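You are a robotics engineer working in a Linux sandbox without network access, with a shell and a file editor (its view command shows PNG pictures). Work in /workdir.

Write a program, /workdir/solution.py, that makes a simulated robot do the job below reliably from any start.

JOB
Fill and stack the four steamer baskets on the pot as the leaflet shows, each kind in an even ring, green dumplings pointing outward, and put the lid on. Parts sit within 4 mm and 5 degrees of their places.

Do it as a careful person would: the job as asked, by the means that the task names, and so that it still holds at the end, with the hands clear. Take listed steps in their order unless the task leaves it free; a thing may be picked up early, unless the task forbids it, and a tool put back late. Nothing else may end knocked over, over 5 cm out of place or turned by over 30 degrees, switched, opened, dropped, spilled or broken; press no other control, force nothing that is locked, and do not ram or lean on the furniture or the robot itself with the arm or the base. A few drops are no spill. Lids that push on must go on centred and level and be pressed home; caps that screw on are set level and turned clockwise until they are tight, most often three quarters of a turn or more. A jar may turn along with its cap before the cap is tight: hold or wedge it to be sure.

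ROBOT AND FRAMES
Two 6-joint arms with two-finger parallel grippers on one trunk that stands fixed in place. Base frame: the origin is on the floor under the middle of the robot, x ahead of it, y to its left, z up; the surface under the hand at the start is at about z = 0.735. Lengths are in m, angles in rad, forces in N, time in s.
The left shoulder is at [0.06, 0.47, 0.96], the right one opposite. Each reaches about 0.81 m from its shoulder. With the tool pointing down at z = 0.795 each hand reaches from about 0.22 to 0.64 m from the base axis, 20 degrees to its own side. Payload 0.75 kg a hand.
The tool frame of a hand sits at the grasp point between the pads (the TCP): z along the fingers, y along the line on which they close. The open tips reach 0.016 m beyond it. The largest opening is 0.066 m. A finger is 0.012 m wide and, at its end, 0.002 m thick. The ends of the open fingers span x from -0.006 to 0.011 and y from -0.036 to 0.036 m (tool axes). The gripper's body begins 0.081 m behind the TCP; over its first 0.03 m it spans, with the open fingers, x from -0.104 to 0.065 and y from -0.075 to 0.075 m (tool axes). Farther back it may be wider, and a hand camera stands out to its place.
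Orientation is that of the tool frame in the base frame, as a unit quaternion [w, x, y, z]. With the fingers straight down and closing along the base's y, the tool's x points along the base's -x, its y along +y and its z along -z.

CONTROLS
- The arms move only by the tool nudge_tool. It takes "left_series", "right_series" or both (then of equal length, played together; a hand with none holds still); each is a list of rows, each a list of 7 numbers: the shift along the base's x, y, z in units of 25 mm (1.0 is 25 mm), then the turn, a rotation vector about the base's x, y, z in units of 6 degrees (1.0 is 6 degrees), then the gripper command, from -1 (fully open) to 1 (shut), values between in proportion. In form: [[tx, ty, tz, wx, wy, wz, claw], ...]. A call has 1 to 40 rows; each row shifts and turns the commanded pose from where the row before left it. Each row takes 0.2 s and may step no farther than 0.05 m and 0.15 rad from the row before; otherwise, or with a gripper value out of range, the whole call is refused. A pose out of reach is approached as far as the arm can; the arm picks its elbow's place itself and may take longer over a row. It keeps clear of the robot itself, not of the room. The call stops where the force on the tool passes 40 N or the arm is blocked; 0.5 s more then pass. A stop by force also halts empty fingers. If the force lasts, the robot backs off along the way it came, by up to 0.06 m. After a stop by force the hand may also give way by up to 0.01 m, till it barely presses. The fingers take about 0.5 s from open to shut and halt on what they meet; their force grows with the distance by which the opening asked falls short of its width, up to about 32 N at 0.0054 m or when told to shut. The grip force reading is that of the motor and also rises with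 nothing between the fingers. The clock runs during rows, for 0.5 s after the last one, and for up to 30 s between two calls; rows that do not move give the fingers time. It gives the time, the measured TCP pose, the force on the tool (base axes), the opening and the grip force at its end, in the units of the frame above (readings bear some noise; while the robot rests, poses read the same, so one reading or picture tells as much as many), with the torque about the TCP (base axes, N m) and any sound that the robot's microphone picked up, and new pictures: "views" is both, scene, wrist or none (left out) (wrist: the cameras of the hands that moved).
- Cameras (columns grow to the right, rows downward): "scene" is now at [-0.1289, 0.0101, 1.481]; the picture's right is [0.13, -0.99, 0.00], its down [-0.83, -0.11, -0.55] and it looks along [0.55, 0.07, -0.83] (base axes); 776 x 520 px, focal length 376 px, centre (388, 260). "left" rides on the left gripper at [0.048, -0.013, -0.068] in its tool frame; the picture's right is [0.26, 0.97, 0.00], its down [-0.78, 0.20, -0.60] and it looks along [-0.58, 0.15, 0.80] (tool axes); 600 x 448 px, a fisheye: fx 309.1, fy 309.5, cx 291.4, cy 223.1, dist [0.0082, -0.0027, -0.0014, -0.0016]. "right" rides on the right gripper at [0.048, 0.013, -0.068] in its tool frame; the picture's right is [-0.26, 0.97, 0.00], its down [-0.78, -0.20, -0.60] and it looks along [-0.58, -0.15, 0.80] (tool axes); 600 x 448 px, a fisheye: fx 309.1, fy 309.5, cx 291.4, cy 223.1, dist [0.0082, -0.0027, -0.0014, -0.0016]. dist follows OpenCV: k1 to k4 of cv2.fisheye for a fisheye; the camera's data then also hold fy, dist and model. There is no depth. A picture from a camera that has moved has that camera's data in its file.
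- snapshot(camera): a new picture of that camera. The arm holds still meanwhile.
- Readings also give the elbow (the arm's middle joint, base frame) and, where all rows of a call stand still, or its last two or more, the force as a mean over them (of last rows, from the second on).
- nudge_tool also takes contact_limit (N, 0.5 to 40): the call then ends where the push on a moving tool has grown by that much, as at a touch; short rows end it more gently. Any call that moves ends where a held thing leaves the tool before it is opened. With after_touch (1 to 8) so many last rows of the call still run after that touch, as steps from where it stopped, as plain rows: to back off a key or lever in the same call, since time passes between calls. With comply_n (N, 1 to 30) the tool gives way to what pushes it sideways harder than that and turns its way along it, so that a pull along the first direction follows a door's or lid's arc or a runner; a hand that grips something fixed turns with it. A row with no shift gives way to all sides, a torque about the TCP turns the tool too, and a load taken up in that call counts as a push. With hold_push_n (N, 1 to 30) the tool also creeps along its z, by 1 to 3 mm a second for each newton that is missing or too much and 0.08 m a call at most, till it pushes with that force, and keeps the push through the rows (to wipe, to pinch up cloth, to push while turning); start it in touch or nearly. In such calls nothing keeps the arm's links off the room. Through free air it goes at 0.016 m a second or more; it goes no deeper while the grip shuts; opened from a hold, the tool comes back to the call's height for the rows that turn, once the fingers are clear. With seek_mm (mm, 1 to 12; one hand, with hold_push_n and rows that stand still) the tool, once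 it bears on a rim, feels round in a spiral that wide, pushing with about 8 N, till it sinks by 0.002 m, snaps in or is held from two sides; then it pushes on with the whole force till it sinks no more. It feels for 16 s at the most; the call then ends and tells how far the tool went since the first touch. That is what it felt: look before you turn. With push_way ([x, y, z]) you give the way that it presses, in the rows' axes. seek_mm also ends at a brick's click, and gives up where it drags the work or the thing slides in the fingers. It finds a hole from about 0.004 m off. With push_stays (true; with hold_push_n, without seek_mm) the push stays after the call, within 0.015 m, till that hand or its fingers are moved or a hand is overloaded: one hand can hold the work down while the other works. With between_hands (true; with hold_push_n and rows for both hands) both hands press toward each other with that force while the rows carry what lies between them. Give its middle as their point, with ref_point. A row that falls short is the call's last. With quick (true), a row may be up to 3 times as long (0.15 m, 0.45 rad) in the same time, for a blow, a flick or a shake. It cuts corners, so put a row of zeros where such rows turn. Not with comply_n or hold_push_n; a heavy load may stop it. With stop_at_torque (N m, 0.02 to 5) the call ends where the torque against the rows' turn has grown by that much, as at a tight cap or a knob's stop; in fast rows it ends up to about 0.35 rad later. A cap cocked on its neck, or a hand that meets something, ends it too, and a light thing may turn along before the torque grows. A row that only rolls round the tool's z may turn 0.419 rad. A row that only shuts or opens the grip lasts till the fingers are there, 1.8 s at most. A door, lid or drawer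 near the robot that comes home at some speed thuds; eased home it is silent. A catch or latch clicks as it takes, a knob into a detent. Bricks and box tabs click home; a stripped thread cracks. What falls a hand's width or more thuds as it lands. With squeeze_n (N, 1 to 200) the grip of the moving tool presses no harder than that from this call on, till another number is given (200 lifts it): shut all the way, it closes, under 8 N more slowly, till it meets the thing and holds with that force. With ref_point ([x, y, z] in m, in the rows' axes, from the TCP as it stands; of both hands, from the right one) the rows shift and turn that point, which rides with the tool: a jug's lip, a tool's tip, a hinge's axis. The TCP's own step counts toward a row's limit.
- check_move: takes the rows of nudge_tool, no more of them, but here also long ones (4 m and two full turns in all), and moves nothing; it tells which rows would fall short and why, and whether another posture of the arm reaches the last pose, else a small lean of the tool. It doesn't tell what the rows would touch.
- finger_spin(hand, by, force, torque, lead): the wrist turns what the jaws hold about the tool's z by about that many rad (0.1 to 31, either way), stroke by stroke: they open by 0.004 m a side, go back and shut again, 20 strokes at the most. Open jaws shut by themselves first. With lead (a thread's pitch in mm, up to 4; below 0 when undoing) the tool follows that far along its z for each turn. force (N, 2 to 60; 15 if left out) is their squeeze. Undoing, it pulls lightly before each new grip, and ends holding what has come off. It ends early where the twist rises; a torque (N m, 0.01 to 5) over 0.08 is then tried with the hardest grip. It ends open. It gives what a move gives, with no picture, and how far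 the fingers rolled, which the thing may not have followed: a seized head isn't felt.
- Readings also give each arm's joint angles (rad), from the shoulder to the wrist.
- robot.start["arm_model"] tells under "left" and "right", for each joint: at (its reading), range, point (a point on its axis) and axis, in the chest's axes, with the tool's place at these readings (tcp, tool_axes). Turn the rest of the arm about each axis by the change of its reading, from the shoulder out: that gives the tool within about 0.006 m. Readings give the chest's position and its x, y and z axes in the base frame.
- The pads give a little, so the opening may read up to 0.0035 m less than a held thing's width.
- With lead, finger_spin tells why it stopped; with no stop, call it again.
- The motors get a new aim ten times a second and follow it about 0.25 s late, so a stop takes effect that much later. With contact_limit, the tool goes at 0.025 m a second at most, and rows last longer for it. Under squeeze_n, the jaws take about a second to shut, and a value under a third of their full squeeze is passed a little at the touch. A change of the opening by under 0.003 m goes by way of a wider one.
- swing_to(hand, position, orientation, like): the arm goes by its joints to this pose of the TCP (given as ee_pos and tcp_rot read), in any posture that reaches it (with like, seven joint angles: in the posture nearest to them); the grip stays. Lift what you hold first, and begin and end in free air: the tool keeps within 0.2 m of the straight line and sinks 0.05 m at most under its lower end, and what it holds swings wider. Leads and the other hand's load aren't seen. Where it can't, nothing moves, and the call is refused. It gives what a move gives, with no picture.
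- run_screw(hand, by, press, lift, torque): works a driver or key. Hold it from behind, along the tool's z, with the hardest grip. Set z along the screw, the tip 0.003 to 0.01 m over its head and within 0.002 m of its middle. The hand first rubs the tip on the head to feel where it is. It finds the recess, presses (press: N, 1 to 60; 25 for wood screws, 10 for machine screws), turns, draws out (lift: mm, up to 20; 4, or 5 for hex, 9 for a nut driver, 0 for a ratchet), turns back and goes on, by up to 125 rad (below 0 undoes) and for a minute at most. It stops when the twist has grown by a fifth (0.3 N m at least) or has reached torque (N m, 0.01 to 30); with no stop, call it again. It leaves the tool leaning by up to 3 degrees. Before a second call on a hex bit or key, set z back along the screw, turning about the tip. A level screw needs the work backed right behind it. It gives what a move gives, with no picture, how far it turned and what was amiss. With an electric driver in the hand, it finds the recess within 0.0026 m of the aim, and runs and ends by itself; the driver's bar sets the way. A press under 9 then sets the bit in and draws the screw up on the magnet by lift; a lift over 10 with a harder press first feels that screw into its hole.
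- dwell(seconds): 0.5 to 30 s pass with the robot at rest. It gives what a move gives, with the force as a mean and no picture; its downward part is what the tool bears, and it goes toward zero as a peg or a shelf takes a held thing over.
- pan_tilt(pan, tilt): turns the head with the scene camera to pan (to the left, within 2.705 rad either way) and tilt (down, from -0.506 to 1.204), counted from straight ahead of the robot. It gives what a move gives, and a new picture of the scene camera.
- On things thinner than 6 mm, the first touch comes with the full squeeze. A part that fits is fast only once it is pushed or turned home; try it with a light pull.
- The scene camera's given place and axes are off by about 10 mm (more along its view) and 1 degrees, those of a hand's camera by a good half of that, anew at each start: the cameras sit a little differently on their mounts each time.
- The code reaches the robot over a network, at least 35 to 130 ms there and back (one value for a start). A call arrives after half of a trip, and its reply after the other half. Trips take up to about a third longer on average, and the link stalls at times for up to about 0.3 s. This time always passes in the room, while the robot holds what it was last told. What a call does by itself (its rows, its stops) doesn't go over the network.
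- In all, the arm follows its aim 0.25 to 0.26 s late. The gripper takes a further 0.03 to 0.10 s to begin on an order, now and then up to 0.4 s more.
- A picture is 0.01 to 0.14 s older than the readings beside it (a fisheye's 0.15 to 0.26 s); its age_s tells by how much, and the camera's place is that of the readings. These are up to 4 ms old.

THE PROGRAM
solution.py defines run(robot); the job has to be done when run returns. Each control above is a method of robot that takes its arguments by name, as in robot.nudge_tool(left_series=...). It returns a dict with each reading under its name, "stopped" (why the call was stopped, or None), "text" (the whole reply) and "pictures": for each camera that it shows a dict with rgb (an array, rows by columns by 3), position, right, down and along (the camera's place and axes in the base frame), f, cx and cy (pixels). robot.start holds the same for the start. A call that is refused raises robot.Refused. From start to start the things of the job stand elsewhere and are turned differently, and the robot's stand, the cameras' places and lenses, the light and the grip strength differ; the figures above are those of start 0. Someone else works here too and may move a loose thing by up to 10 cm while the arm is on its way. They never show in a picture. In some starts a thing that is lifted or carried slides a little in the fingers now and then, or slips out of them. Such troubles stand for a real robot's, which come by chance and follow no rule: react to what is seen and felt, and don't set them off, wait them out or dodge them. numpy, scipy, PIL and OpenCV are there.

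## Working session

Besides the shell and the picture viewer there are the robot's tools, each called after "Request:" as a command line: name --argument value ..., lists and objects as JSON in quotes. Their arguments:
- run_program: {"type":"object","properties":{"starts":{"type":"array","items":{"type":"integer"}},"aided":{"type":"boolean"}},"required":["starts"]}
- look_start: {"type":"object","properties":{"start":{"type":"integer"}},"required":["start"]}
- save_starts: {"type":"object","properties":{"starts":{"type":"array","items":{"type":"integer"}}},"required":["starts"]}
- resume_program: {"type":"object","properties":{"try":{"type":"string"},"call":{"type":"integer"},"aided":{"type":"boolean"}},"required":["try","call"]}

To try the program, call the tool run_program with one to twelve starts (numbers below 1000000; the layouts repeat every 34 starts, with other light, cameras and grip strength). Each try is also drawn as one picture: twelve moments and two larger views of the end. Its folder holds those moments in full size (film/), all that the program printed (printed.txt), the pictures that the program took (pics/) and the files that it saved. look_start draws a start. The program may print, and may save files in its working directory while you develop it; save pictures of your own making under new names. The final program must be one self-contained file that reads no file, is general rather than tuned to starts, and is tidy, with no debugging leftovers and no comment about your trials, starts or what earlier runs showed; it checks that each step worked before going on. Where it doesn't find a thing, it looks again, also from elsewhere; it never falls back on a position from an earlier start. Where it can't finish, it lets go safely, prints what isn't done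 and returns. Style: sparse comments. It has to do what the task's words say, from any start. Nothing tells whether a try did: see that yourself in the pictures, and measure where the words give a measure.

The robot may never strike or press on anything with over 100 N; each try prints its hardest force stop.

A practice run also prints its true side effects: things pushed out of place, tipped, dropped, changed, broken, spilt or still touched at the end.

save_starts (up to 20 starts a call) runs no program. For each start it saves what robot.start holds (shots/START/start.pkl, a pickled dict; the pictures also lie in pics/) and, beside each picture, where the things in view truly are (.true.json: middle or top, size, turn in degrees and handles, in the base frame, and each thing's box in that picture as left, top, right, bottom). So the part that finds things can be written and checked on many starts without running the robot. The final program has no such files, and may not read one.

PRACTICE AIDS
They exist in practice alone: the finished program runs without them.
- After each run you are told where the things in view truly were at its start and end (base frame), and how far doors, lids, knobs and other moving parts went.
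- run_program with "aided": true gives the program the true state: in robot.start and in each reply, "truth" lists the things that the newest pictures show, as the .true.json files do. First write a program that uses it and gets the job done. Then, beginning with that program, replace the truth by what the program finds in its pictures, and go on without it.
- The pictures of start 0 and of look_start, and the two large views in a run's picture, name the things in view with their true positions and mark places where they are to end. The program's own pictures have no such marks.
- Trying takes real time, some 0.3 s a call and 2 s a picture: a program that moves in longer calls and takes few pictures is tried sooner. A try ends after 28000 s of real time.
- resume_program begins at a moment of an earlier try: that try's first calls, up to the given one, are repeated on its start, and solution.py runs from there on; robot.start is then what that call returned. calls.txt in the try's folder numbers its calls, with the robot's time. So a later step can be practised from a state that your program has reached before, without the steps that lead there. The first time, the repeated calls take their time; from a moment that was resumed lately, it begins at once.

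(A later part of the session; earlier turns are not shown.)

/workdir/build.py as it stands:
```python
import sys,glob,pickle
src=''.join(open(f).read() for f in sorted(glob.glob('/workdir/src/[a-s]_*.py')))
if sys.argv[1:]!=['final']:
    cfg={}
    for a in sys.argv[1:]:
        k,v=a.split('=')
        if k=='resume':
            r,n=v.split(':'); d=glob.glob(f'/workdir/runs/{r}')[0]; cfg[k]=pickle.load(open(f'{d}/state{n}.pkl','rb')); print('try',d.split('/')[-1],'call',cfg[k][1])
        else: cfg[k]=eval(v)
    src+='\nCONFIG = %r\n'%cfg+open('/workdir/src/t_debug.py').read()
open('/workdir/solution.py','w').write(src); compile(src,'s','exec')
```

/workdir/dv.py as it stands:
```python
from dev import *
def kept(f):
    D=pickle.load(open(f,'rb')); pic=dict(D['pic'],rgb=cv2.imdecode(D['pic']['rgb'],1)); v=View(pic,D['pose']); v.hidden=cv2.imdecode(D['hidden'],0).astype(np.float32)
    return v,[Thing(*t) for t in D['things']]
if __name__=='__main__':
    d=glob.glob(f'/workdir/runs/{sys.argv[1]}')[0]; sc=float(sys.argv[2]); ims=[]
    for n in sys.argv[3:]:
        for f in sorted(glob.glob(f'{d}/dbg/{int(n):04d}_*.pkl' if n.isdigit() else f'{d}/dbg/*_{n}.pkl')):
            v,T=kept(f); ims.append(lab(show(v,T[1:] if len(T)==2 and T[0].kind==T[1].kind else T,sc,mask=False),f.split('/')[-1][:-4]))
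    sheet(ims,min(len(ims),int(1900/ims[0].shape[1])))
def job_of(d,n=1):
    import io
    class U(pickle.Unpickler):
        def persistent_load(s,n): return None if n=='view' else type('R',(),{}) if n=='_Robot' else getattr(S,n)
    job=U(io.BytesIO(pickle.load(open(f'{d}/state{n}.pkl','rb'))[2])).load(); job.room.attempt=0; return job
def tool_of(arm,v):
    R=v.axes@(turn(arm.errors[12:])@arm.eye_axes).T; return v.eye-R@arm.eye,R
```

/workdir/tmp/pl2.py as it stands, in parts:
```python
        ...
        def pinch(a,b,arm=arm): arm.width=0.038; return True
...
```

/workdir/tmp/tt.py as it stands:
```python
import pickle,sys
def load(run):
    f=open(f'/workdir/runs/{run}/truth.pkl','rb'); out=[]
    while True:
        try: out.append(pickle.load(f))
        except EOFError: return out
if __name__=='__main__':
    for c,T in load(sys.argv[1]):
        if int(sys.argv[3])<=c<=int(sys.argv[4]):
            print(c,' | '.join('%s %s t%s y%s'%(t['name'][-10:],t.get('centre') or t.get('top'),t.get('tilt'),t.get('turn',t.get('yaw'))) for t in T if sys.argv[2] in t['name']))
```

```bash
cd /workdir; python3 build.py; python3 - <<'EOF'
import sys; sys.path.insert(0,'/workdir')
from dv import *
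job=job_of('runs/034_start3',5); arm=job.right; rng=np.random.default_rng(0)
class R:
    def __init__(s): s.w=50.0; s.n=0; s.cap=200; s.cone=rng.uniform(37.4,38.65); s.peak=0
    def nudge_tool(s,right_series,squeeze_n=None):
        s.n+=1; s.cap=squeeze_n or s.cap
        for r in right_series:
            ask=(1-r[6])*33
            if s.cap<100 and ask<s.w-4: s.w+=rng.normal(0,0.25)
            s.w+=round(ask-s.w)
        s.peak=max(s.peak,s.cone-s.w)
        return dict(stopped=None,w=round(s.w/0.35)*0.35e-3,f=abs(max(s.cone-s.w,0)*2.7+rng.normal(0,0.15)))
def read(r): arm.width,arm.squeeze=r['w'],r['f']
arm.read=read; arm.goal=arm.p; out=[]
for k in range(600):
    arm.robot=R(); arm.opening=0.058; ok=arm.pinch(0.03875,0.0366); out.append((ok,arm.robot.n,arm.robot.peak))
out=np.array(out); print(out[:,0].mean(),np.percentile(out[:,1],[50,90,100]),np.percentile(out[:,2],[0,5,50,95,100]))
EOF
python3 tmp/pl2.py 32 | cut -c1-200; python3 -c "import solution"
```

```text
1.0 [ 61. 100. 167.] [0.2208 0.2529 0.3519 0.4789 0.5837]
Traceback (most recent call last):
  File "/workdir/tmp/pl2.py", line 48, in <module>
    log,t=trial(s,s); print(s,' '.join(log),'%.0fs'%t)
          ~~~~~^^^^^
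  File "/workdir/tmp/pl2.py", line 37, in trial
    t=time.time(); job.gather(); log.append('|')
                   ~~~~~~~~~~^^
  File "S", line 1462, in gather
  File "S", line 1452, in shift
  File "S", line 1389, in pick
  File "/workdir/tmp/pl2.py", line 22, in tk
    def tk(arm,t): arm._w=FOOD[t.kind].width-0.002; log.append('%s:%s%s/%.2f'%(arm.side[0],t.kind[0],f3(t.p),np.hypot(*arm.R[:2,2]))); take(arm,t)
                                                                                                                                       ~~~~^^^^^^^
  File "S", line 1111, in take
  File "/workdir/tmp/pl2.py", line 16, in sf
    def sf(w,arm=arm,**k): arm.aim_fingers(w); arm.width=w if w else arm._w
                           ^^^^^^^^^^^^^^^
AttributeError: 'Arm' object has no attribute 'aim_fingers'. Did you mean: 'set_fingers'?
```

```bash
cd /workdir; sed -i 's/arm.aim_fingers(w)/arm.opening=w/' tmp/pl2.py; python3 tmp/pl2.py 32 | cut -c1-200; python3 - <<'EOF'
import ast,builtins
src=open('/workdir/solution.py').read(); t=ast.parse(src)
defs={n.name for n in ast.walk(t) if isinstance(n,(ast.FunctionDef,ast.ClassDef))}|{n.id for n in ast.walk(t) if isinstance(n,ast.Name) and isinstance(n.ctx,ast.Store)}|{a.arg for n in ast.walk(t) if isinstance(n,ast.arguments) for a in n.args+n.kwonlyargs+[x for x in (n.vararg,n.kwarg) if x]}|{(a.asname or a.name) for n in ast.walk(t) if isinstance(n,(ast.Import,ast.ImportFrom)) for a in n.names}|{n.name for n in ast.walk(t) if isinstance(n,ast.ExceptHandler)}
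print('undefined',{n.id for n in ast.walk(t) if isinstance(n,ast.Name)}-defs-set(dir(builtins)))
attrs={n.attr for n in ast.walk(t) if isinstance(n,ast.Attribute) and isinstance(n.ctx,ast.Store)}|defs
print('attrs',{n.attr for n in ast.walk(t) if isinstance(n,ast.Attribute) and isinstance(n.value,ast.Name) and n.value.id in('self','arm','job')}-attrs)
EOF
```

```text
32 l:p(679,148)/0.56 | l:b(342,-40)/0.00 r:b(297,-125)/0.00 l:b(339,0)/0.00 r:b(340,-200)/0.00 l:b(339,0)/0.00 r:c(420,-121)/0.00 l:c(339,0)/0.00 r:c(419,-201)/0.00 l:c(339,0)/0.00 r:c(417,-281)/0.00 
undefined {'experiment'}
attrs set()
```

Request:
run_program --starts '[20,32,24,16,5,7,10,14,18,22,26,30]' --aided true

```text
start 20: the program ran to its end; ended at 2986 s after 1994 calls; force stops 0; side effects: none; picture: runs/043_start20/film.png
truly, at the start (base frame, m): steamer pot middle [0.592, 0.175, 0.784], turned -90.0 degrees; bamboo steamer basket middle [0.424, 0.578, 0.774], turned 4.0 degrees; frozen white bun middle [0.361, 0.034, 0.763], turned -31.0 degrees; frozen white bun middle [0.347, -0.222, 0.763], turned -50.0 degrees; frozen white bun middle [0.39, -0.145, 0.763], turned -5.0 degrees; bamboo steamer basket middle [0.428, 0.357, 0.774], turned -53.0 degrees; frozen yellow corn cone middle [0.47, 0.015, 0.764], turned 8.0 degrees; frozen yellow corn cone middle [0.47, -0.065, 0.764], turned -3.0 degrees; frozen yellow corn cone middle [0.47, -0.145, 0.764], turned -9.0 degrees; frozen yellow corn cone middle [0.47, -0.225, 0.764], turned -3.0 degrees; bamboo steamer basket middle [0.679, 0.578, 0.774], turned -89.0 degrees; frozen green dumpling middle [0.55, 0.015, 0.761], turned 8.0 degrees; frozen green dumpling middle [0.354, -0.089, 0.761], turned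 -170.0 degrees; frozen green dumpling middle [0.563, -0.163, 0.761], turned 180.0 degrees; frozen green dumpling middle [0.629, -0.002, 0.761], turned 42.0 degrees; bamboo steamer basket middle [0.606, 0.357, 0.774], turned 21.0 degrees
truly, at the end (base frame, m): steamer pot middle [0.423, 0.353, 0.784], turned -90.0 degrees; bamboo steamer basket middle [0.425, 0.352, 0.986], turned -91.0 degrees; bamboo steamer basket middle [0.424, 0.354, 0.842], turned -90.0 degrees; bamboo steamer basket middle [0.424, 0.352, 0.938], turned -91.0 degrees; bamboo steamer basket middle [0.423, 0.353, 0.89], turned -91.0 degrees; woven steamer lid middle [0.424, 0.351, 1.036], turned -60.0 degrees; red tea towel middle [0.459, -0.438, 0.761], its own corners [[0.414, -0.478, 0.749], [0.466, -0.533, 0.742], [0.531, -0.442, 0.742], [0.484, -0.327, 0.742]], 15% lying open; bamboo box middle [0.56, -0.435, 0.768], turned -90.0 degrees
add_piece: the cone has left the left hand
add_piece: the right hand can't get at the purse
add_piece: the right hand can't get at the purse
add_piece: the right hand can't get at the purse
DONE 2981

start 32: the program ran to its end; ended at 2169 s after 1386 calls; force stops 0; side effects: none; picture: runs/043_start32/film.png
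truly, at the start (base frame, m): steamer pot middle [0.542, 0.125, 0.784], turned -90.0 degrees; bamboo steamer basket middle [0.378, 0.487, 0.774], turned -90.0 degrees; frozen white bun middle [0.34, -0.035, 0.763], turned 0.0 degrees; frozen white bun middle [0.296, -0.12, 0.763], turned 147.0 degrees; frozen white bun middle [0.34, -0.195, 0.763], turned -5.0 degrees; bamboo steamer basket middle [0.378, 0.307, 0.774], turned -53.0 degrees; frozen yellow corn cone middle [0.606, -0.142, 0.764], turned 175.0 degrees; frozen yellow corn cone middle [0.42, -0.115, 0.764], turned -3.0 degrees; frozen yellow corn cone middle [0.42, -0.195, 0.764], turned -9.0 degrees; frozen yellow corn cone middle [0.42, -0.275, 0.764], turned -3.0 degrees; bamboo steamer basket middle [0.629, 0.546, 0.774], turned -124.0 degrees; frozen green dumpling middle [0.431, -0.013, 0.761], turned -42.0 degrees; frozen green dumpling middle [0.527, -0.25, 0.761], turned 5.0 degrees; frozen green dumpling middle [0.492, -0.117, 0.761], turned 166.0 degrees; frozen green dumpling middle [0.611, -0.304, 0.761], turned -103.0 degrees; bamboo steamer basket middle [0.556, 0.307, 0.774], turned 21.0 degrees
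truly, at the end (base frame, m): steamer pot middle [0.372, 0.28, 0.784], turned -92.0 degrees; bamboo steamer basket middle [0.375, 0.281, 0.986], turned -93.0 degrees; bamboo steamer basket middle [0.373, 0.281, 0.842], turned -93.0 degrees; bamboo steamer basket middle [0.375, 0.279, 0.938], turned -93.0 degrees; bamboo steamer basket middle [0.374, 0.28, 0.89], turned -93.0 degrees; woven steamer lid middle [0.374, 0.281, 1.036], turned -59.0 degrees; red tea towel middle [0.409, -0.488, 0.761], its own corners [[0.364, -0.528, 0.749], [0.416, -0.583, 0.742], [0.481, -0.492, 0.742], [0.434, -0.377, 0.742]], 15% lying open; bamboo box middle [0.51, -0.485, 0.768], turned -90.0 degrees; green napkin middle [0.612, -0.51, 0.758], its own corners [[0.587, -0.494, 0.742], [0.548, -0.458, 0.758], [0.567, -0.493, 0.766], [0.668, -0.602, 0.742]], 21% lying open
add_piece: the right arm was stopped in row 5 (right hand): the held thing left the tool; the commanded pose is now the measured one
DONE 2164

start 24: the program ran to its end; ended at 2103 s after 1366 calls; force stops 0; side effects: none; picture: runs/043_start24/film.png
truly, at the start (base frame, m): steamer pot middle [0.541, 0.033, 0.784], turned -90.0 degrees; bamboo steamer basket middle [0.375, 0.394, 0.774], turned -90.0 degrees; frozen white bun middle [0.514, -0.387, 0.763], turned 145.0 degrees; frozen white bun middle [0.34, -0.208, 0.763], turned -8.0 degrees; frozen white bun middle [0.341, -0.288, 0.763], turned -5.0 degrees; bamboo steamer basket middle [0.376, 0.214, 0.774], turned -53.0 degrees; frozen yellow corn cone middle [0.42, -0.127, 0.764], turned 8.0 degrees; frozen yellow corn cone middle [0.42, -0.207, 0.764], turned -2.0 degrees; frozen yellow corn cone middle [0.421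, -0.287, 0.764], turned -9.0 degrees; frozen yellow corn cone middle [0.421, -0.367, 0.764], turned -2.0 degrees; bamboo steamer basket middle [0.587, 0.464, 0.774], turned 55.0 degrees; frozen green dumpling middle [0.492, -0.117, 0.761], turned 32.0 degrees; frozen green dumpling middle [0.5, -0.207, 0.761], turned 6.0 degrees; frozen green dumpling middle [0.514, -0.305, 0.761], turned 103.0 degrees; frozen green dumpling middle [0.29, -0.35, 0.761], turned 149.0 degrees; bamboo steamer basket middle [0.658, 0.237, 0.774], turned 94.0 degrees
truly, at the end (base frame, m): steamer pot middle [0.376, 0.188, 0.784], turned -91.0 degrees; bamboo steamer basket middle [0.376, 0.186, 0.986], turned -91.0 degrees; bamboo steamer basket middle [0.376, 0.189, 0.842], turned -91.0 degrees; bamboo steamer basket middle [0.376, 0.187, 0.938], turned -91.0 degrees; bamboo steamer basket middle [0.376, 0.187, 0.89], turned -92.0 degrees; woven steamer lid middle [0.376, 0.186, 1.036], turned -93.0 degrees; red tea towel middle [0.409, -0.588, 0.761], its own corners [[0.364, -0.628, 0.749], [0.416, -0.683, 0.742], [0.481, -0.592, 0.742], [0.434, -0.477, 0.742]], 15% lying open; bamboo box middle [0.51, -0.585, 0.768], turned -90.0 degrees
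add_piece: the left arm has no clear way
DONE 2098

start 16: the program ran to its end; ended at 2375 s after 1486 calls; force stops 0; side effects: none; picture: runs/043_start16/film.png
truly, at the start (base frame, m): steamer pot middle [0.542, 0.025, 0.784], turned -90.0 degrees; bamboo steamer basket middle [0.343, 0.458, 0.774], turned -16.0 degrees; frozen white bun middle [0.302, -0.123, 0.763], turned -172.0 degrees; frozen white bun middle [0.313, -0.2, 0.763], turned 83.0 degrees; frozen white bun middle [0.34, -0.295, 0.763], turned -5.0 degrees; bamboo steamer basket middle [0.378, 0.207, 0.774], turned -53.0 degrees; frozen yellow corn cone middle [0.404, -0.153, 0.764], turned -162.0 degrees; frozen yellow corn cone middle [0.42, -0.215, 0.764], turned -2.0 degrees; frozen yellow corn cone middle [0.42, -0.295, 0.764], turned -9.0 degrees; frozen yellow corn cone middle [0.42, -0.375, 0.764], turned -3.0 degrees; bamboo steamer basket middle [0.634, 0.435, 0.774], turned -2.0 degrees; frozen green dumpling middle [0.5, -0.135, 0.761], turned 8.0 degrees; frozen green dumpling middle [0.518, -0.197, 0.761], turned -116.0 degrees; frozen green dumpling middle [0.34, -0.366, 0.761], turned -104.0 degrees; frozen green dumpling middle [0.5, -0.332, 0.761], turned -75.0 degrees; bamboo steamer basket middle [0.556, 0.207, 0.774], turned 21.0 degrees
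truly, at the end (base frame, m): steamer pot middle [0.366, 0.205, 0.784], turned -92.0 degrees; bamboo steamer basket middle [0.364, 0.208, 0.938], turned -95.0 degrees; bamboo steamer basket middle [0.365, 0.206, 0.842], turned -95.0 degrees; bamboo steamer basket middle [0.365, 0.208, 0.986], turned -94.0 degrees; bamboo steamer basket middle [0.363, 0.207, 0.89], turned -95.0 degrees; woven steamer lid middle [0.365, 0.209, 1.036], turned -75.0 degrees; red tea towel middle [0.41, -0.588, 0.761], its own corners [[0.364, -0.628, 0.749], [0.416, -0.683, 0.742], [0.481, -0.592, 0.742], [0.435, -0.477, 0.742]], 15% lying open; bamboo box middle [0.51, -0.585, 0.768], turned -90.0 degrees
add_piece: the left hand missed the cone
DONE 2370

start 5: the program ran to its end; ended at 702 s after 391 calls; force stops 0; side effects: none; picture: runs/043_start5/film.png
truly, at the start (base frame, m): steamer pot middle [0.542, 0.025, 0.784], turned -90.0 degrees; bamboo steamer basket middle [0.378, 0.387, 0.774], turned -90.0 degrees; frozen white bun middle [0.297, -0.134, 0.763], turned -30.0 degrees; frozen white bun middle [0.34, -0.215, 0.763], turned -9.0 degrees; frozen white bun middle [0.303, -0.281, 0.763], turned 166.0 degrees; bamboo steamer basket middle [0.378, 0.207, 0.774], turned -53.0 degrees; frozen yellow corn cone middle [0.472, -0.135, 0.764], turned -128.0 degrees; frozen yellow corn cone middle [0.42, -0.215, 0.764], turned -3.0 degrees; frozen yellow corn cone middle [0.42, -0.295, 0.764], turned -9.0 degrees; frozen yellow corn cone middle [0.42, -0.375, 0.764], turned -3.0 degrees; bamboo steamer basket middle [0.556, 0.387, 0.774], turned -16.0 degrees; frozen green dumpling middle [0.596, -0.285, 0.761], turned 111.0 degrees; frozen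 green dumpling middle [0.335, -0.362, 0.761], turned 141.0 degrees; frozen green dumpling middle [0.485, -0.211, 0.761], turned -95.0 degrees; frozen green dumpling middle [0.497, -0.323, 0.761], turned -132.0 degrees; bamboo steamer basket middle [0.556, 0.207, 0.774], turned 21.0 degrees
truly, at the end (base frame, m): steamer pot middle [0.366, 0.179, 0.784], turned -92.0 degrees; bamboo steamer basket middle [0.379, 0.386, 0.774], turned -90.0 degrees; frozen white bun middle [0.346, 0.146, 0.843], turned 179.0 degrees; frozen white bun middle [0.36, 0.184, 0.845], turned -98.0 degrees; frozen white bun middle [0.408, 0.178, 0.843], turned -78.0 degrees; bamboo steamer basket middle [0.368, 0.179, 0.842], turned -92.0 degrees; frozen yellow corn cone middle [0.472, -0.135, 0.764], turned -128.0 degrees; frozen yellow corn cone middle [0.42, -0.215, 0.764], turned -3.0 degrees; frozen yellow corn cone middle [0.42, -0.295, 0.764], turned -9.0 degrees; frozen yellow corn cone middle [0.42, -0.375, 0.764], turned -3.0 degrees; bamboo steamer basket middle [0.556, 0.387, 0.774], turned -16.0 degrees; frozen green dumpling middle [0.596, -0.285, 0.761], turned 111.0 degrees; frozen green dumpling middle [0.335, -0.362, 0.761], turned 141.0 degrees; frozen green dumpling middle [0.485, -0.211, 0.761], turned -95.0 degrees; frozen green dumpling middle [0.497, -0.323, 0.761], turned -132.0 degrees; bamboo steamer basket middle [0.553, 0.209, 0.774], turned 21.0 degrees
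add_piece: the left arm was stopped in row 11 (left hand): the held thing left the tool; the commanded pose is now the measured one
add_piece: no bun is in sight
add_piece: no bun is in sight
add_piece: no bun is in sight
add_piece: no bun is in sight
add_piece: no bun is in sight
FAILED at the buns GiveUp('no bun is in sight')

start 7: the program ran to its end; ended at 2187 s after 1451 calls; force stops 0; side effects: none; picture: runs/043_start7/film.png
truly, at the start (base frame, m): steamer pot middle [0.542, 0.125, 0.784], turned -90.0 degrees; bamboo steamer basket middle [0.378, 0.487, 0.774], turned -90.0 degrees; frozen white bun middle [0.293, -0.021, 0.763], turned -52.0 degrees; frozen white bun middle [0.309, -0.26, 0.763], turned -172.0 degrees; frozen white bun middle [0.35, -0.147, 0.763], turned -51.0 degrees; bamboo steamer basket middle [0.378, 0.307, 0.774], turned -53.0 degrees; frozen yellow corn cone middle [0.42, -0.115, 0.764], turned -3.0 degrees; frozen yellow corn cone middle [0.42, -0.195, 0.764], turned -9.0 degrees; frozen yellow corn cone middle [0.42, -0.275, 0.764], turned -3.0 degrees; bamboo steamer basket middle [0.556, 0.487, 0.774], turned -16.0 degrees; frozen green dumpling middle [0.576, -0.098, 0.761], turned -125.0 degrees; frozen green dumpling middle [0.505, -0.093, 0.761], turned -67.0 degrees; frozen green dumpling middle [0.5, -0.195, 0.761], turned -5.0 degrees; frozen green dumpling middle [0.5, -0.275, 0.761], turned -9.0 degrees; bamboo steamer basket middle [0.556, 0.307, 0.774], turned 21.0 degrees; frozen pink rice purse middle [0.566, -0.019, 0.762], turned 34.0 degrees
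truly, at the end (base frame, m): steamer pot middle [0.372, 0.278, 0.784], turned -89.0 degrees; bamboo steamer basket middle [0.375, 0.28, 0.986], turned -90.0 degrees; bamboo steamer basket middle [0.372, 0.279, 0.842], turned -90.0 degrees; bamboo steamer basket middle [0.375, 0.281, 0.938], turned -89.0 degrees; bamboo steamer basket middle [0.374, 0.28, 0.89], turned -90.0 degrees; woven steamer lid middle [0.375, 0.279, 1.036], turned -60.0 degrees; red tea towel middle [0.409, -0.488, 0.761], its own corners [[0.364, -0.528, 0.749], [0.416, -0.583, 0.742], [0.481, -0.492, 0.742], [0.434, -0.377, 0.742]], 15% lying open; bamboo box middle [0.51, -0.485, 0.768], turned -90.0 degrees; green napkin middle [0.612, -0.51, 0.758], its own corners [[0.587, -0.494, 0.742], [0.548, -0.458, 0.758], [0.567, -0.493, 0.766], [0.668, -0.602, 0.742]], 21% lying open
DONE 2182

start 10: the program ran to its end; ended at 675 s after 366 calls; force stops 0; side effects: none; picture: runs/043_start10/film.png
truly, at the start (base frame, m): steamer pot middle [0.542, 0.075, 0.784], turned -90.0 degrees; bamboo steamer basket middle [0.378, 0.437, 0.774], turned -90.0 degrees; frozen white bun middle [0.34, -0.085, 0.763], turned 0.0 degrees; frozen white bun middle [0.314, -0.159, 0.763], turned 96.0 degrees; frozen white bun middle [0.295, -0.258, 0.763], turned -96.0 degrees; bamboo steamer basket middle [0.378, 0.257, 0.774], turned -53.0 degrees; frozen yellow corn cone middle [0.446, -0.069, 0.764], turned -108.0 degrees; frozen yellow corn cone middle [0.42, -0.165, 0.764], turned -2.0 degrees; frozen yellow corn cone middle [0.42, -0.245, 0.764], turned -9.0 degrees; frozen yellow corn cone middle [0.42, -0.325, 0.764], turned -3.0 degrees; bamboo steamer basket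 middle [0.556, 0.437, 0.774], turned -16.0 degrees; frozen green dumpling middle [0.527, -0.102, 0.761], turned -88.0 degrees; frozen green dumpling middle [0.5, -0.165, 0.761], turned 6.0 degrees; frozen green dumpling middle [0.511, -0.26, 0.761], turned 129.0 degrees; frozen green dumpling middle [0.601, -0.323, 0.761], turned -63.0 degrees; bamboo steamer basket middle [0.556, 0.257, 0.774], turned 21.0 degrees
truly, at the end (base frame, m): steamer pot middle [0.37, 0.225, 0.784], turned -92.0 degrees; bamboo steamer basket middle [0.378, 0.437, 0.774], turned -90.0 degrees; frozen white bun middle [0.338, 0.179, 0.847], turned -12.0 degrees; frozen white bun middle [0.41, 0.25, 0.845], turned 58.0 degrees; frozen white bun middle [0.372, 0.239, 0.843], turned 126.0 degrees; bamboo steamer basket middle [0.369, 0.224, 0.842], turned -93.0 degrees; frozen yellow corn cone middle [0.446, -0.069, 0.764], turned -108.0 degrees; frozen yellow corn cone middle [0.42, -0.165, 0.764], turned -2.0 degrees; frozen yellow corn cone middle [0.42, -0.245, 0.764], turned -9.0 degrees; frozen yellow corn cone middle [0.42, -0.325, 0.764], turned -3.0 degrees; bamboo steamer basket middle [0.556, 0.437, 0.774], turned -16.0 degrees; frozen green dumpling middle [0.527, -0.102, 0.761], turned -88.0 degrees; frozen green dumpling middle [0.5, -0.165, 0.761], turned 6.0 degrees; frozen green dumpling middle [0.511, -0.26, 0.761], turned 129.0 degrees; frozen green dumpling middle [0.601, -0.323, 0.761], turned -63.0 degrees; bamboo steamer basket middle [0.555, 0.258, 0.774], turned 22.0 degrees
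add_piece: the left arm was stopped in row 3 (left hand): the held thing left the tool; the commanded pose is now the measured one
add_piece: the right arm was stopped in row 3 (right hand): the held thing left the tool; the commanded pose is now the measured one
add_piece: no bun is in sight
add_piece: no bun is in sight
add_piece: no bun is in sight
add_piece: no bun is in sight
add_piece: no bun is in sight
FAILED at the buns GiveUp('no bun is in sight')

start 14: the program ran to its end; ended at 2023 s after 1255 calls; force stops 0; side effects: none; picture: runs/043_start14/film.png
truly, at the start (base frame, m): steamer pot middle [0.542, 0.125, 0.784], turned -90.0 degrees; bamboo steamer basket middle [0.378, 0.487, 0.774], turned -90.0 degrees; frozen white bun middle [0.307, -0.046, 0.763], turned -8.0 degrees; frozen white bun middle [0.345, -0.297, 0.763], turned -179.0 degrees; frozen white bun middle [0.34, -0.195, 0.763], turned -5.0 degrees; bamboo steamer basket middle [0.378, 0.307, 0.774], turned -53.0 degrees; frozen yellow corn cone middle [0.42, -0.035, 0.764], turned 8.0 degrees; frozen yellow corn cone middle [0.42, -0.115, 0.764], turned -3.0 degrees; frozen yellow corn cone middle [0.42, -0.195, 0.764], turned -9.0 degrees; frozen yellow corn cone middle [0.42, -0.275, 0.764], turned -3.0 degrees; bamboo steamer basket middle [0.592, 0.536, 0.774], turned -73.0 degrees; frozen green dumpling middle [0.483, -0.024, 0.761], turned -24.0 degrees; frozen green dumpling middle [0.537, -0.145, 0.761], turned -31.0 degrees; frozen green dumpling middle [0.521, -0.216, 0.761], turned 158.0 degrees; frozen green dumpling middle [0.5, -0.275, 0.761], turned -9.0 degrees; bamboo steamer basket middle [0.556, 0.307, 0.774], turned 21.0 degrees
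truly, at the end (base frame, m): steamer pot middle [0.371, 0.277, 0.784], turned -93.0 degrees; bamboo steamer basket middle [0.371, 0.277, 0.986], turned -92.0 degrees; bamboo steamer basket middle [0.371, 0.277, 0.842], turned -91.0 degrees; bamboo steamer basket middle [0.369, 0.277, 0.938], turned -91.0 degrees; bamboo steamer basket middle [0.37, 0.278, 0.89], turned -91.0 degrees; woven steamer lid middle [0.371, 0.276, 1.036], turned -60.0 degrees; red tea towel middle [0.409, -0.488, 0.761], its own corners [[0.364, -0.528, 0.749], [0.416, -0.583, 0.742], [0.481, -0.492, 0.742], [0.434, -0.377, 0.742]], 15% lying open; bamboo box middle [0.51, -0.485, 0.768], turned -90.0 degrees; green napkin middle [0.612, -0.51, 0.758], its own corners [[0.587, -0.494, 0.742], [0.548, -0.458, 0.758], [0.567, -0.493, 0.766], [0.668, -0.602, 0.742]], 21% lying open
drag_pot: the left hand missed the pot
DONE 2018

start 18: the program ran to its end; ended at 2525 s after 1686 calls; force stops 0; side effects: none; picture: runs/043_start18/film.png
truly, at the start (base frame, m): steamer pot middle [0.542, 0.125, 0.784], turned -90.0 degrees; bamboo steamer basket middle [0.378, 0.487, 0.774], turned -90.0 degrees; frozen white bun middle [0.34, -0.035, 0.763], turned 0.0 degrees; frozen white bun middle [0.298, -0.279, 0.763], turned -22.0 degrees; frozen white bun middle [0.349, -0.108, 0.763], turned -137.0 degrees; bamboo steamer basket middle [0.378, 0.307, 0.774], turned -53.0 degrees; frozen yellow corn cone middle [0.42, -0.035, 0.764], turned 8.0 degrees; frozen yellow corn cone middle [0.42, -0.115, 0.764], turned -3.0 degrees; frozen yellow corn cone middle [0.42, -0.195, 0.764], turned -9.0 degrees; frozen yellow corn cone middle [0.42, -0.275, 0.764], turned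 -3.0 degrees; bamboo steamer basket middle [0.556, 0.487, 0.774], turned -16.0 degrees; frozen green dumpling middle [0.5, -0.035, 0.761], turned 8.0 degrees; frozen green dumpling middle [0.5, -0.115, 0.761], turned 6.0 degrees; frozen green dumpling middle [0.5, -0.195, 0.761], turned -5.0 degrees; frozen green dumpling middle [0.517, -0.301, 0.761], turned 59.0 degrees; bamboo steamer basket middle [0.556, 0.307, 0.774], turned 21.0 degrees
truly, at the end (base frame, m): steamer pot middle [0.376, 0.279, 0.784], turned -90.0 degrees; bamboo steamer basket middle [0.374, 0.278, 0.986], turned -90.0 degrees; bamboo steamer basket middle [0.376, 0.278, 0.842], turned -89.0 degrees; bamboo steamer basket middle [0.374, 0.278, 0.938], turned -91.0 degrees; bamboo steamer basket middle [0.376, 0.278, 0.89], turned -90.0 degrees; woven steamer lid middle [0.375, 0.279, 1.036], turned -75.0 degrees; red tea towel middle [0.409, -0.488, 0.761], its own corners [[0.364, -0.528, 0.749], [0.416, -0.583, 0.742], [0.481, -0.492, 0.742], [0.434, -0.377, 0.742]], 15% lying open; bamboo box middle [0.51, -0.485, 0.768], turned -90.0 degrees; green napkin middle [0.612, -0.51, 0.758], its own corners [[0.587, -0.494, 0.742], [0.548, -0.458, 0.758], [0.567, -0.493, 0.766], [0.668, -0.602, 0.742]], 21% lying open
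DONE 2519

start 22: the program ran to its end; ended at 3207 s after 2174 calls; force stops 0; side effects: none; picture: runs/043_start22/film.png
truly, at the start (base frame, m): steamer pot middle [0.542, 0.025, 0.784], turned -90.0 degrees; bamboo steamer basket middle [0.381, 0.432, 0.774], turned 167.0 degrees; frozen white bun middle [0.301, -0.209, 0.763], turned 168.0 degrees; frozen white bun middle [0.486, -0.131, 0.763], turned 13.0 degrees; frozen white bun middle [0.304, -0.3, 0.763], turned -127.0 degrees; bamboo steamer basket middle [0.378, 0.207, 0.774], turned -53.0 degrees; frozen yellow corn cone middle [0.314, -0.138, 0.764], turned -143.0 degrees; frozen yellow corn cone middle [0.42, -0.215, 0.764], turned -3.0 degrees; frozen yellow corn cone middle [0.42, -0.295, 0.764], turned -9.0 degrees; frozen yellow corn cone middle [0.42, -0.375, 0.764], turned -3.0 degrees; bamboo steamer basket middle [0.592, 0.474, 0.774], turned 14.0 degrees; frozen green dumpling middle [0.602, -0.372, 0.761], turned -176.0 degrees; frozen green dumpling middle [0.472, -0.309, 0.761], turned 85.0 degrees; frozen green dumpling middle [0.336, -0.395, 0.761], turned -69.0 degrees; frozen green dumpling middle [0.505, -0.413, 0.761], turned -3.0 degrees; bamboo steamer basket middle [0.556, 0.207, 0.774], turned 21.0 degrees
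truly, at the end (base frame, m): steamer pot middle [0.376, 0.202, 0.784], turned -93.0 degrees; bamboo steamer basket middle [0.376, 0.201, 0.986], turned -95.0 degrees; bamboo steamer basket middle [0.375, 0.202, 0.842], turned -95.0 degrees; bamboo steamer basket middle [0.375, 0.201, 0.938], turned -95.0 degrees; bamboo steamer basket middle [0.374, 0.201, 0.89], turned -95.0 degrees; woven steamer lid middle [0.377, 0.201, 1.036], turned -61.0 degrees; red tea towel middle [0.409, -0.588, 0.761], its own corners [[0.364, -0.628, 0.749], [0.416, -0.683, 0.742], [0.481, -0.592, 0.742], [0.434, -0.477, 0.742]], 15% lying open; bamboo box middle [0.51, -0.585, 0.768], turned -90.0 degrees
move_vessel: the basket has left the left hand
move_vessel: the left arm was stopped in row 1 (left hand): the held thing left the tool; the commanded pose is now the measured one
add_piece: the cone has left the left hand
add_piece: the left hand missed the cone
add_piece: the left arm has no clear way
DONE 3201

start 26: the program ran to its end; ended at 2122 s after 1293 calls; force stops 0; side effects: none; picture: runs/043_start26/film.png
truly, at the start (base frame, m): steamer pot middle [0.539, 0.059, 0.784], turned -90.0 degrees; bamboo steamer basket middle [0.376, 0.421, 0.774], turned -90.0 degrees; frozen white bun middle [0.331, -0.252, 0.763], turned 164.0 degrees; frozen white bun middle [0.336, -0.181, 0.763], turned -9.0 degrees; frozen white bun middle [0.345, -0.331, 0.763], turned -63.0 degrees; bamboo steamer basket middle [0.375, 0.241, 0.774], turned -53.0 degrees; frozen yellow corn cone middle [0.424, -0.109, 0.764], turned -44.0 degrees; frozen yellow corn cone middle [0.416, -0.181, 0.764], turned -3.0 degrees; frozen yellow corn cone middle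 [0.416, -0.261, 0.764], turned -9.0 degrees; frozen yellow corn cone middle [0.415, -0.341, 0.764], turned -3.0 degrees; bamboo steamer basket middle [0.624, 0.46, 0.774], turned 18.0 degrees; frozen green dumpling middle [0.496, -0.101, 0.761], turned 8.0 degrees; frozen green dumpling middle [0.357, -0.082, 0.761], turned -58.0 degrees; frozen green dumpling middle [0.491, -0.284, 0.761], turned 93.0 degrees; frozen green dumpling middle [0.611, -0.188, 0.761], turned -85.0 degrees; bamboo steamer basket middle [0.553, 0.241, 0.774], turned 21.0 degrees
truly, at the end (base frame, m): steamer pot middle [0.37, 0.214, 0.784], turned -92.0 degrees; bamboo steamer basket middle [0.377, 0.422, 0.774], turned -91.0 degrees; bamboo steamer basket middle [0.37, 0.214, 0.842], turned -93.0 degrees; bamboo steamer basket middle [0.37, 0.214, 0.938], turned -92.0 degrees; frozen green dumpling middle [0.41, 0.212, 0.937], turned -3.0 degrees; frozen green dumpling middle [0.335, -0.004, 0.756], turned -50.0 degrees; bamboo steamer basket middle [0.37, 0.215, 0.89], turned -92.0 degrees; frozen pink rice purse middle [0.576, -0.101, 0.762], turned 1.0 degrees; frozen pink rice purse middle [0.536, -0.18, 0.762], turned -153.0 degrees; frozen pink rice purse middle [0.554, -0.259, 0.762], turned 99.0 degrees; frozen pink rice purse middle [0.575, -0.341, 0.762], turned -7.0 degrees; woven steamer lid middle [0.376, 0.422, 0.824], turned -45.0 degrees; grey parts board middle [0.562, 0.059, 0.741], turned -90.0 degrees; red tea towel middle [0.41, -0.588, 0.761], its own corners [[0.364, -0.628, 0.749], [0.416, -0.683, 0.742], [0.481, -0.592, 0.742], [0.435, -0.477, 0.742]], 15% lying open; bamboo box middle [0.51, -0.585, 0.768], turned -90.0 degrees; steamer leaflet middle [0.74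, -0.172, 0.88], turned -90.0 degrees
add_piece: the left arm was stopped in row 3 (left hand): the held thing left the tool; the commanded pose is now the measured one
add_piece: the right arm was stopped in row 5 (right hand): the held thing left the tool; the commanded pose is now the measured one
add_piece: the left arm was stopped in row 4 (left hand): the held thing left the tool; the commanded pose is now the measured one
add_piece: the right arm was stopped in row 12 (right hand): the held thing left the tool; the commanded pose is now the measured one
add_piece: the left arm was stopped in row 4 (left hand): the held thing left the tool; the commanded pose is now the measured one
add_piece: the left arm was stopped in row 7 (left hand): the held thing left the tool; the commanded pose is now the measured one
add_piece: the left arm was stopped in row 4 (left hand): the held thing left the tool; the commanded pose is now the measured one
add_piece: the left arm was stopped in row 1 (left hand): the held thing left the tool; the commanded pose is now the measured one
FAILED at the dumplings GiveUp('the left arm was stopped in row 1 (left hand): the held thing left the tool; the commanded pose is now the measured one')

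start 30: the program ran to its end; ended at 1865 s after 1198 calls; force stops 0; side effects: none; picture: runs/043_start30/film.png
truly, at the start (base frame, m): steamer pot middle [0.542, 0.026, 0.784], turned -90.0 degrees; bamboo steamer basket middle [0.378, 0.388, 0.774], turned -90.0 degrees; frozen white bun middle [0.321, -0.14, 0.763], turned -176.0 degrees; frozen white bun middle [0.289, -0.211, 0.763], turned -10.0 degrees; frozen white bun middle [0.303, -0.293, 0.763], turned 99.0 degrees; bamboo steamer basket middle [0.378, 0.208, 0.774], turned -53.0 degrees; frozen yellow corn cone middle [0.392, -0.131, 0.764], turned -3.0 degrees; frozen yellow corn cone middle [0.42, -0.214, 0.764], turned -2.0 degrees; frozen yellow corn cone middle [0.42, -0.294, 0.764], turned -9.0 degrees; frozen yellow corn cone middle [0.42, -0.374, 0.764], turned -3.0 degrees; bamboo steamer basket middle [0.556, 0.388, 0.774], turned -16.0 degrees; frozen green dumpling middle [0.512, -0.114, 0.761], turned 99.0 degrees; frozen green dumpling middle [0.5, -0.214, 0.761], turned 6.0 degrees; frozen green dumpling middle [0.534, -0.312, 0.761], turned -45.0 degrees; frozen green dumpling middle [0.297, -0.354, 0.761], turned 24.0 degrees; bamboo steamer basket middle [0.556, 0.208, 0.774], turned 21.0 degrees
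truly, at the end (base frame, m): steamer pot middle [0.372, 0.184, 0.784], turned -90.0 degrees; bamboo steamer basket middle [0.37, 0.182, 0.986], turned -91.0 degrees; bamboo steamer basket middle [0.371, 0.184, 0.842], turned -90.0 degrees; bamboo steamer basket middle [0.37, 0.183, 0.938], turned -91.0 degrees; bamboo steamer basket middle [0.37, 0.184, 0.89], turned -90.0 degrees; woven steamer lid middle [0.371, 0.181, 1.036], turned -89.0 degrees; red tea towel middle [0.41, -0.588, 0.761], its own corners [[0.364, -0.628, 0.749], [0.416, -0.683, 0.742], [0.481, -0.592, 0.742], [0.435, -0.477, 0.742]], 15% lying open; bamboo box middle [0.51, -0.585, 0.768], turned -90.0 degrees
DONE 1860
```

```bash
cd /workdir; python3 tmp/chk.py '043*' 2>&1 | cut -c1-260; for s in 5 10; do echo == $s; grep -v "fit v" runs/043_start$s/trace.txt | grep -B9 -A16 '!!' | cut -c1-170 | head -64; done
```

```text
043_start10
043_start14
  bun c877 off pot [0. 0.] yaw -91 (pot -93) tilt 0: 1.4 0.9 0.7
  cone c1066 off pot [-1.  1.] yaw -91 (pot -93) tilt 0: 0.8 0.3 0.8 0.8
  dumpling c1232 off pot [-2.  0.] yaw -91 (pot -93) tilt 0: 0.8/-1° 0.4/0° 1.0/0° 1.0/-1°
  purse c1244 off pot [0. 0.] yaw -92 (pot -93) tilt 0: 0.5 0.5 0.9 1.3
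043_start16
  bun c1070 off pot [-1.  1.] yaw -95 (pot -92) tilt 0: 1.4 1.0 1.4
  cone c1264 off pot [-3.  2.] yaw -95 (pot -92) tilt 0: 0.9 1.4 0.7 0.9
  dumpling c1463 off pot [-2.  3.] yaw -95 (pot -92) tilt 0: 0.6/0° 2.1/0° 0.7/0° 0.6/1°
  purse c1474 off pot [-1.  3.] yaw -94 (pot -92) tilt 0: 1.0 0.7 0.3 0.3
043_start18
  bun c1308 off pot [ 0. -1.] yaw -89 (pot -90) tilt 0: 1.4 1.2 1.3
  cone c1453 off pot [ 0. -1.] yaw -90 (pot -90) tilt 0: 1.3 0.8 0.2 0.8
  dumpling c1664 off pot [-2. -1.] yaw -91 (pot -90) tilt 0: 1.8/1° 1.0/1° 1.7/1° 1.0/2°
  purse c1675 off pot [-2. -1.] yaw -90 (pot -90) tilt 0: 1.0 0.2 1.0 0.8
043_start20
  bun c1570 off pot [1. 1.] yaw -90 (pot -90) tilt 0: 0.9 1.0 1.5
  cone c1734 off pot [0. 0.] yaw -91 (pot -90) tilt 0: 0.3 0.8 0.8 0.3
  dumpling c1971 off pot [ 1. -1.] yaw -91 (pot -90) tilt 0: 1.7/-1° 1.7/-1° 1.5/-1° 1.5/-1°
  purse c1994 off pot [ 2. -1.] yaw -91 (pot -90) tilt 0: 0.8 1.2 0.3 1.4
043_start22
  bun c1944 off pot [-1.  0.] yaw -95 (pot -93) tilt 0: 1.7 0.6 1.0
  cone c1982 off pot [-2. -1.] yaw -95 (pot -93) tilt 0: 0.7 0.9 0.7 1.7
  dumpling c2151 off pot [-1. -1.] yaw -95 (pot -93) tilt 0: 1.6/1° 1.5/0° 1.5/-1° 0.8/0°
  purse c2162 off pot [ 0. -1.] yaw -95 (pot -93) tilt 0: 0.5 0.9 0.7 0.7
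043_start24
  bun c984 off pot [0. 1.] yaw -91 (pot -91) tilt 0: 2.4 1.9 1.0
  cone c1127 off pot [ 0. -1.] yaw -92 (pot -91) tilt 0: 1.5 0.9 1.5 0.5
  dumpling c1341 off pot [ 0. -1.] yaw -91 (pot -91) tilt 0: 0.8/1° 0.4/1° 0.8/0° 1.7/1°
  purse c1353 off pot [ 0. -2.] yaw -91 (pot -91) tilt 0: 1.4 0.3 1.1 1.3
043_start26
  bun c1036 off pot [0. 0.] yaw -93 (pot -92) tilt 0: 0.1 0.4 1.0
  cone c1286 off pot [0. 1.] yaw -92 (pot -92) tilt 0: 0.6 0.6 1.7 1.6
  dumpling c1293 off pot [0. 0.] yaw -92 (pot -92) tilt 0: 0.8/-1° 0.8/-2° 0.7/-1°
043_start30
  bun c840 off pot [-1.  0.] yaw -90 (pot -90) tilt 0: 0.5 1.0 0.9
  cone c986 off pot [-2.  0.] yaw -90 (pot -90) tilt 0: 0.8 1.3 0.2 0.8
  dumpling c1174 off pot [-2. -1.] yaw -91 (pot -90) tilt 0: 1.0/0° 0.8/0° 0.8/0° 0.8/0°
  purse c1186 off pot [-2. -2.] yaw -91 (pot -90) tilt 0: 1.1 0.8 1.1 0.8
043_start32
  bun c1178 off pot [1. 1.] yaw -93 (pot -92) tilt 0: 0.7 0.1 2.2
  cone c1218 off pot [2. 0.] yaw -93 (pot -92) tilt 0: 1.2 0.3 0.8 0.8
  dumpling c1361 off pot [ 3. -1.] yaw -93 (pot -92) tilt 0: 0.7/-1° 0.4/-1° 1.6/0° 1.3/-1°
  purse c1375 off pot [3. 1.] yaw -93 (pot -92) tilt 0: 1.2 0.8 0.3 1.2
043_start5
  bun c391 off pot [2. 0.] yaw -92 (pot -92) tilt 0: 1.3 1.1
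043_start7
  bun c1095 off pot [0. 1.] yaw -90 (pot -89) tilt 0: 0.5 0.5 1.0
  cone c1231 off pot [2. 2.] yaw -90 (pot -89) tilt 0: 0.2 0.8 1.0 0.2
  dumpling c1429 off pot [3. 3.] yaw -89 (pot -89) tilt 0: 1.0/0° 0.8/-1° 0.8/-1° 1.0/0°
  purse c1441 off pot [3. 2.] yaw -90 (pot -89) tilt 0: 1.3 1.6 1.2 0.8
== 5
   311 c172 pick l bun(350.4 -27.7 747.0 y59.7 t0.0)
   315 c173   mv l n3 to 351.8 -26.3 825.0 err[-1.0 0.4 -2.5] rot0.4 F[-5 8 1] w65.8 q4,5,6[0.0 1.4 1.9] calls1 
   321 c178   mv l n2 to 351.6 -24.5 769.1 err[-0.3 -0.8 -0.4] rot0.4 F[3 -6 -1] w65.8 q4,5,6[0.0 1.3 1.9] calls4 -0.2 -1.9 0.7 -0.4
   321 c178   take l bun(350.2 -25.9 747.1 y45.0 t0.0)
   324 c179     -> width 43.3 force 9.6
   326 c180   mv l n1 to 351.6 -24.5 781.1 err[-2.0 2.5 -7.3] rot1.1 F[5 -7 -4] w43.3 q4,5,6[0.0 1.3 1.9] calls1 
   328 c181   mv l n1 to 351.6 -24.5 825.1 err[2.3 -2.9 4.0] rot0.6 F[2 -4 -3] w43.3 q4,5,6[0.0 1.4 1.9] calls1 
   328 c182   sq ask 0.00 w 43.3 f 9.4 z 829.7
   328 c182 place bun
   331 c183   !! stopped in row 11 (left hand): the held thing left the tool; the commanded pose is now the measured one | 
   331 c183   mv l n3 to 403.8 181.4 907.7 err[-54.7 -178.1 17.9] rot152.5 F[-6 10 -2] w25.7 q4,5,6[0.0 1.5 1.5] calls1 
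   331 c183   EXC Mishap('the left arm was stopped in row 11 (left hand): the held thing left the tool; the commanded pose is now the measured one')
   331 c183 recover 
   334 c185   mv l n1 to 345.3 8.5 975.7 err[1.2 -1.1 -7.0] rot0.8 F[-0 -0 -4] w0.0 q4,5,6[0.0 1.7 1.5] calls1 
   339 c187   mv l n1 to 330.0 510.0 1100.0 err[1.1 0.7 3.2] rot0.7 F[-3 0 -4] w0.0 q4,5,6[0.0 1.7 -0.1] calls1 
   339 c187 inspect bun
   339 c187   look_down_on basket(366.7 182.6 870.1 y-91.2 t0.3) [24]
   342 c188     mv l n1 to 352.5 196.7 960.1 err[-2.1 -0.9 1.8] rot0.5 F[-3 4 -1] w66.0 q4,5,6[0.0 1.3 0.0] calls1 
   342 c189     -> basket(367.7 182.0 870.0 y-91.2 t0.4)
   342 c189   look_down_on basket(367.7 182.0 870.0 y-91.2 t0.4) [12]
   348 c190     mv l n1 to 387.7 182.0 960.0 err[0.2 -0.4 -1.1] rot0.6 F[-3 2 -0] w66.0 q4,5,6[0.0 1.3 -2.4] calls1 
   348 c191     -> basket(367.0 181.1 870.0 y-91.2 t0.3)
   348 c191   -> -0.4 0.3 0.2 -58.0
   348 c192 note_food [v192]
   348 c192   -> bun2 cone4 dumpling4 purse4
   348 c192 pick l bun(414.2 5.0 747.0 y0.0 t0.0)
== 10
   234 c131   let_go r 0.061
   236 c133   mv r n1 to 351.2 1.8 819.0 err[-0.0 0.1 -3.8] rot0.5 F[2 3 -4] w60.8 q4,5,6[0.0 1.3 -0.0] calls1 
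   240 c134 mv r n1 to 330.0 -480.0 1100.0 err[3.0 0.2 5.1] rot0.6 F[-0 1 -4] w60.8 q4,5,6[0.0 1.7 -0.0] calls1 
   240 c134 pick l bun(350.4 2.8 747.0 y60.1 t0.0)
   245 c135   mv l n3 to 348.5 2.3 825.0 err[-0.8 1.8 -3.0] rot0.4 F[1 -0 2] w65.9 q4,5,6[0.0 1.3 -1.9] calls1 
   248 c138   mv l n2 to 347.9 4.2 769.0 err[-0.3 -0.4 -0.1] rot0.3 F[2 -2 0] w65.9 q4,5,6[0.0 1.1 -1.9] calls2 
   248 c138   take l bun(349.9 4.7 747.0 y-165.0 t0.0)
   251 c139     -> width 43.6 force 8.8
   253 c140   mv l n1 to 347.9 4.2 781.0 err[-0.8 -0.3 -4.6] rot0.7 F[0 -1 -4] w43.6 q4,5,6[0.0 1.2 -1.9] calls1 
   255 c141   !! stopped in row 3 (left hand): the held thing left the tool; the commanded pose is now the measured one | 
   255 c141   mv l n1 to 347.9 4.2 825.0 err[-0.5 -1.1 2.8] rot0.6 F[4 -5 -0] w24.8 q4,5,6[0.0 1.2 -1.9] calls1 
   255 c141   EXC Mishap('the left arm was stopped in row 3 (left hand): the held thing left the tool; the commanded pose is now the measured one')
   255 c141 recover 
   258 c143   mv l n1 to 346.9 3.9 877.9 err[0.3 0.1 -5.7] rot0.3 F[0 -2 -3] w0.0 q4,5,6[0.0 1.4 -1.9] calls1 
   264 c145   mv l n1 to 330.0 510.0 1100.0 err[0.2 -1.9 7.9] rot0.4 F[-4 -1 -4] w0.0 q4,5,6[0.0 1.7 -0.2] calls1 
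   264 c145 inspect bun
   264 c145   look_down_on basket(369.8 229.7 870.6 y-92.0 t0.4) [24]
   267 c146     mv l n1 to 355.7 243.8 960.6 err[0.7 1.6 -1.0] rot0.3 F[-4 3 -0] w65.9 q4,5,6[0.0 1.2 -0.2] calls1 
   267 c147     -> basket(370.0 229.9 870.5 y-92.1 t0.2)
   267 c147   -> 
   267 c148 note_food [v148]
   267 c148   -> bun3 cone4 dumpling4 purse4
   267 c148 pick l bun(319.2 -26.8 747.0 y0.0 t0.0)
   272 c149   mv l n3 to 319.7 -28.8 825.0 err[-2.0 0.1 -1.5] rot0.5 F[-2 5 2] w65.9 q4,5,6[0.0 1.3 -0.2] calls1 
   277 c153   mv l n2 to 315.7 -28.3 769.0 err[0.6 0.2 -1.1] rot0.4 F[3 -6 -1] w65.9 q4,5,6[0.0 1.2 -0.2] calls3 
   277 c153   take l bun(315.2 -26.4 747.0 y-75.0 t0.0)
--
   369 c205   -> 
   369 c206 note_food [v206]
   369 c206   -> bun1 cone4 dumpling4 purse4
   369 c206 pick r bun(295.4 -259.2 747.0 y0.0 t0.0) True
   373 c207   mv r n1 to 296.8 -257.8 825.0 err[-1.9 1.7 3.3] rot1.1 F[-3 -3 2] w65.5 q4,5,6[0.0 0.8 -0.0] calls1 
   376 c209   mv r n2 to 296.3 -257.8 769.3 err[-0.3 -0.3 -0.3] rot0.2 F[0 1 2] w65.5 q4,5,6[0.0 0.6 -0.1] calls1 
   376 c209   take r bun(294.9 -259.2 747.3 y45.0 t0.0)
   378 c210     -> width 43.9 force 9.4
   381 c211   mv r n1 to 296.3 -257.8 781.3 err[1.9 2.0 2.3] rot0.4 F[1 -1 -4] w43.9 q4,5,6[-0.0 0.6 -0.1] calls1 
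   383 c212   !! stopped in row 3 (right hand): the held thing left the tool; the commanded pose is now the measured one | 
   383 c212   mv r n1 to 296.3 -257.8 825.3 err[-0.4 0.4 2.5] rot0.4 F[-1 -1 0] w26.3 q4,5,6[0.0 0.8 -0.1] calls1 
   383 c212   EXC Mishap('the right arm was stopped in row 3 (right hand): the held thing left the tool; the commanded pose is now the measured one')
   383 c212 recover 
   385 c214   mv l n1 to 354.4 245.3 1011.8 err[1.8 -1.1 -3.0] rot0.7 F[1 0 -3] w65.9 q4,5,6[0.0 1.4 -0.1] calls1 
   388 c216   mv r n1 to 296.1 -256.7 877.9 err[-1.3 -0.7 -1.3] rot0.5 F[-0 -0 -4] w0.0 q4,5,6[0.0 1.0 -0.1] calls1 
   391 c217   mv r n1 to 330.0 -480.0 1100.0 err[0.3 -2.4 -0.3] rot0.4 F[-4 1 -4] w0.0 q4,5,6[-0.0 1.7 -0.0] calls1 
   394 c218   mv l n1 to 330.0 510.0 1100.0 err[1.4 -0.6 -3.4] rot0.6 F[0 -1 -2] w65.9 q4,5,6[0.0 1.7 -0.2] calls1 
   394 c218 inspect bun
   394 c218   look_down_on basket(370.6 229.3 870.6 y-92.1 t0.2) [24]
   397 c219     mv l n1 to 356.5 243.4 960.6 err[-1.9 -0.8 2.7] rot0.7 F[-3 3 -1] w65.9 q4,5,6[0.0 1.2 -0.1] calls1 
   397 c220     -> basket(370.4 229.1 870.4 y-93.8 t0.1)
   397 c220   look_down_on basket(370.4 229.1 870.4 y-93.8 t0.1) [12]
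   402 c221     mv l n1 to 389.7 234.3 960.4 err[0.1 0.6 -1.0] rot0.4 F[-5 4 -1] w65.9 q4,5,6[0.0 1.3 -2.3] calls1 
   402 c222     -> basket(370.0 229.5 870.5 y-93.8 t0.2)
   402 c222   -> 
   402 c223 note_food [v223]
```

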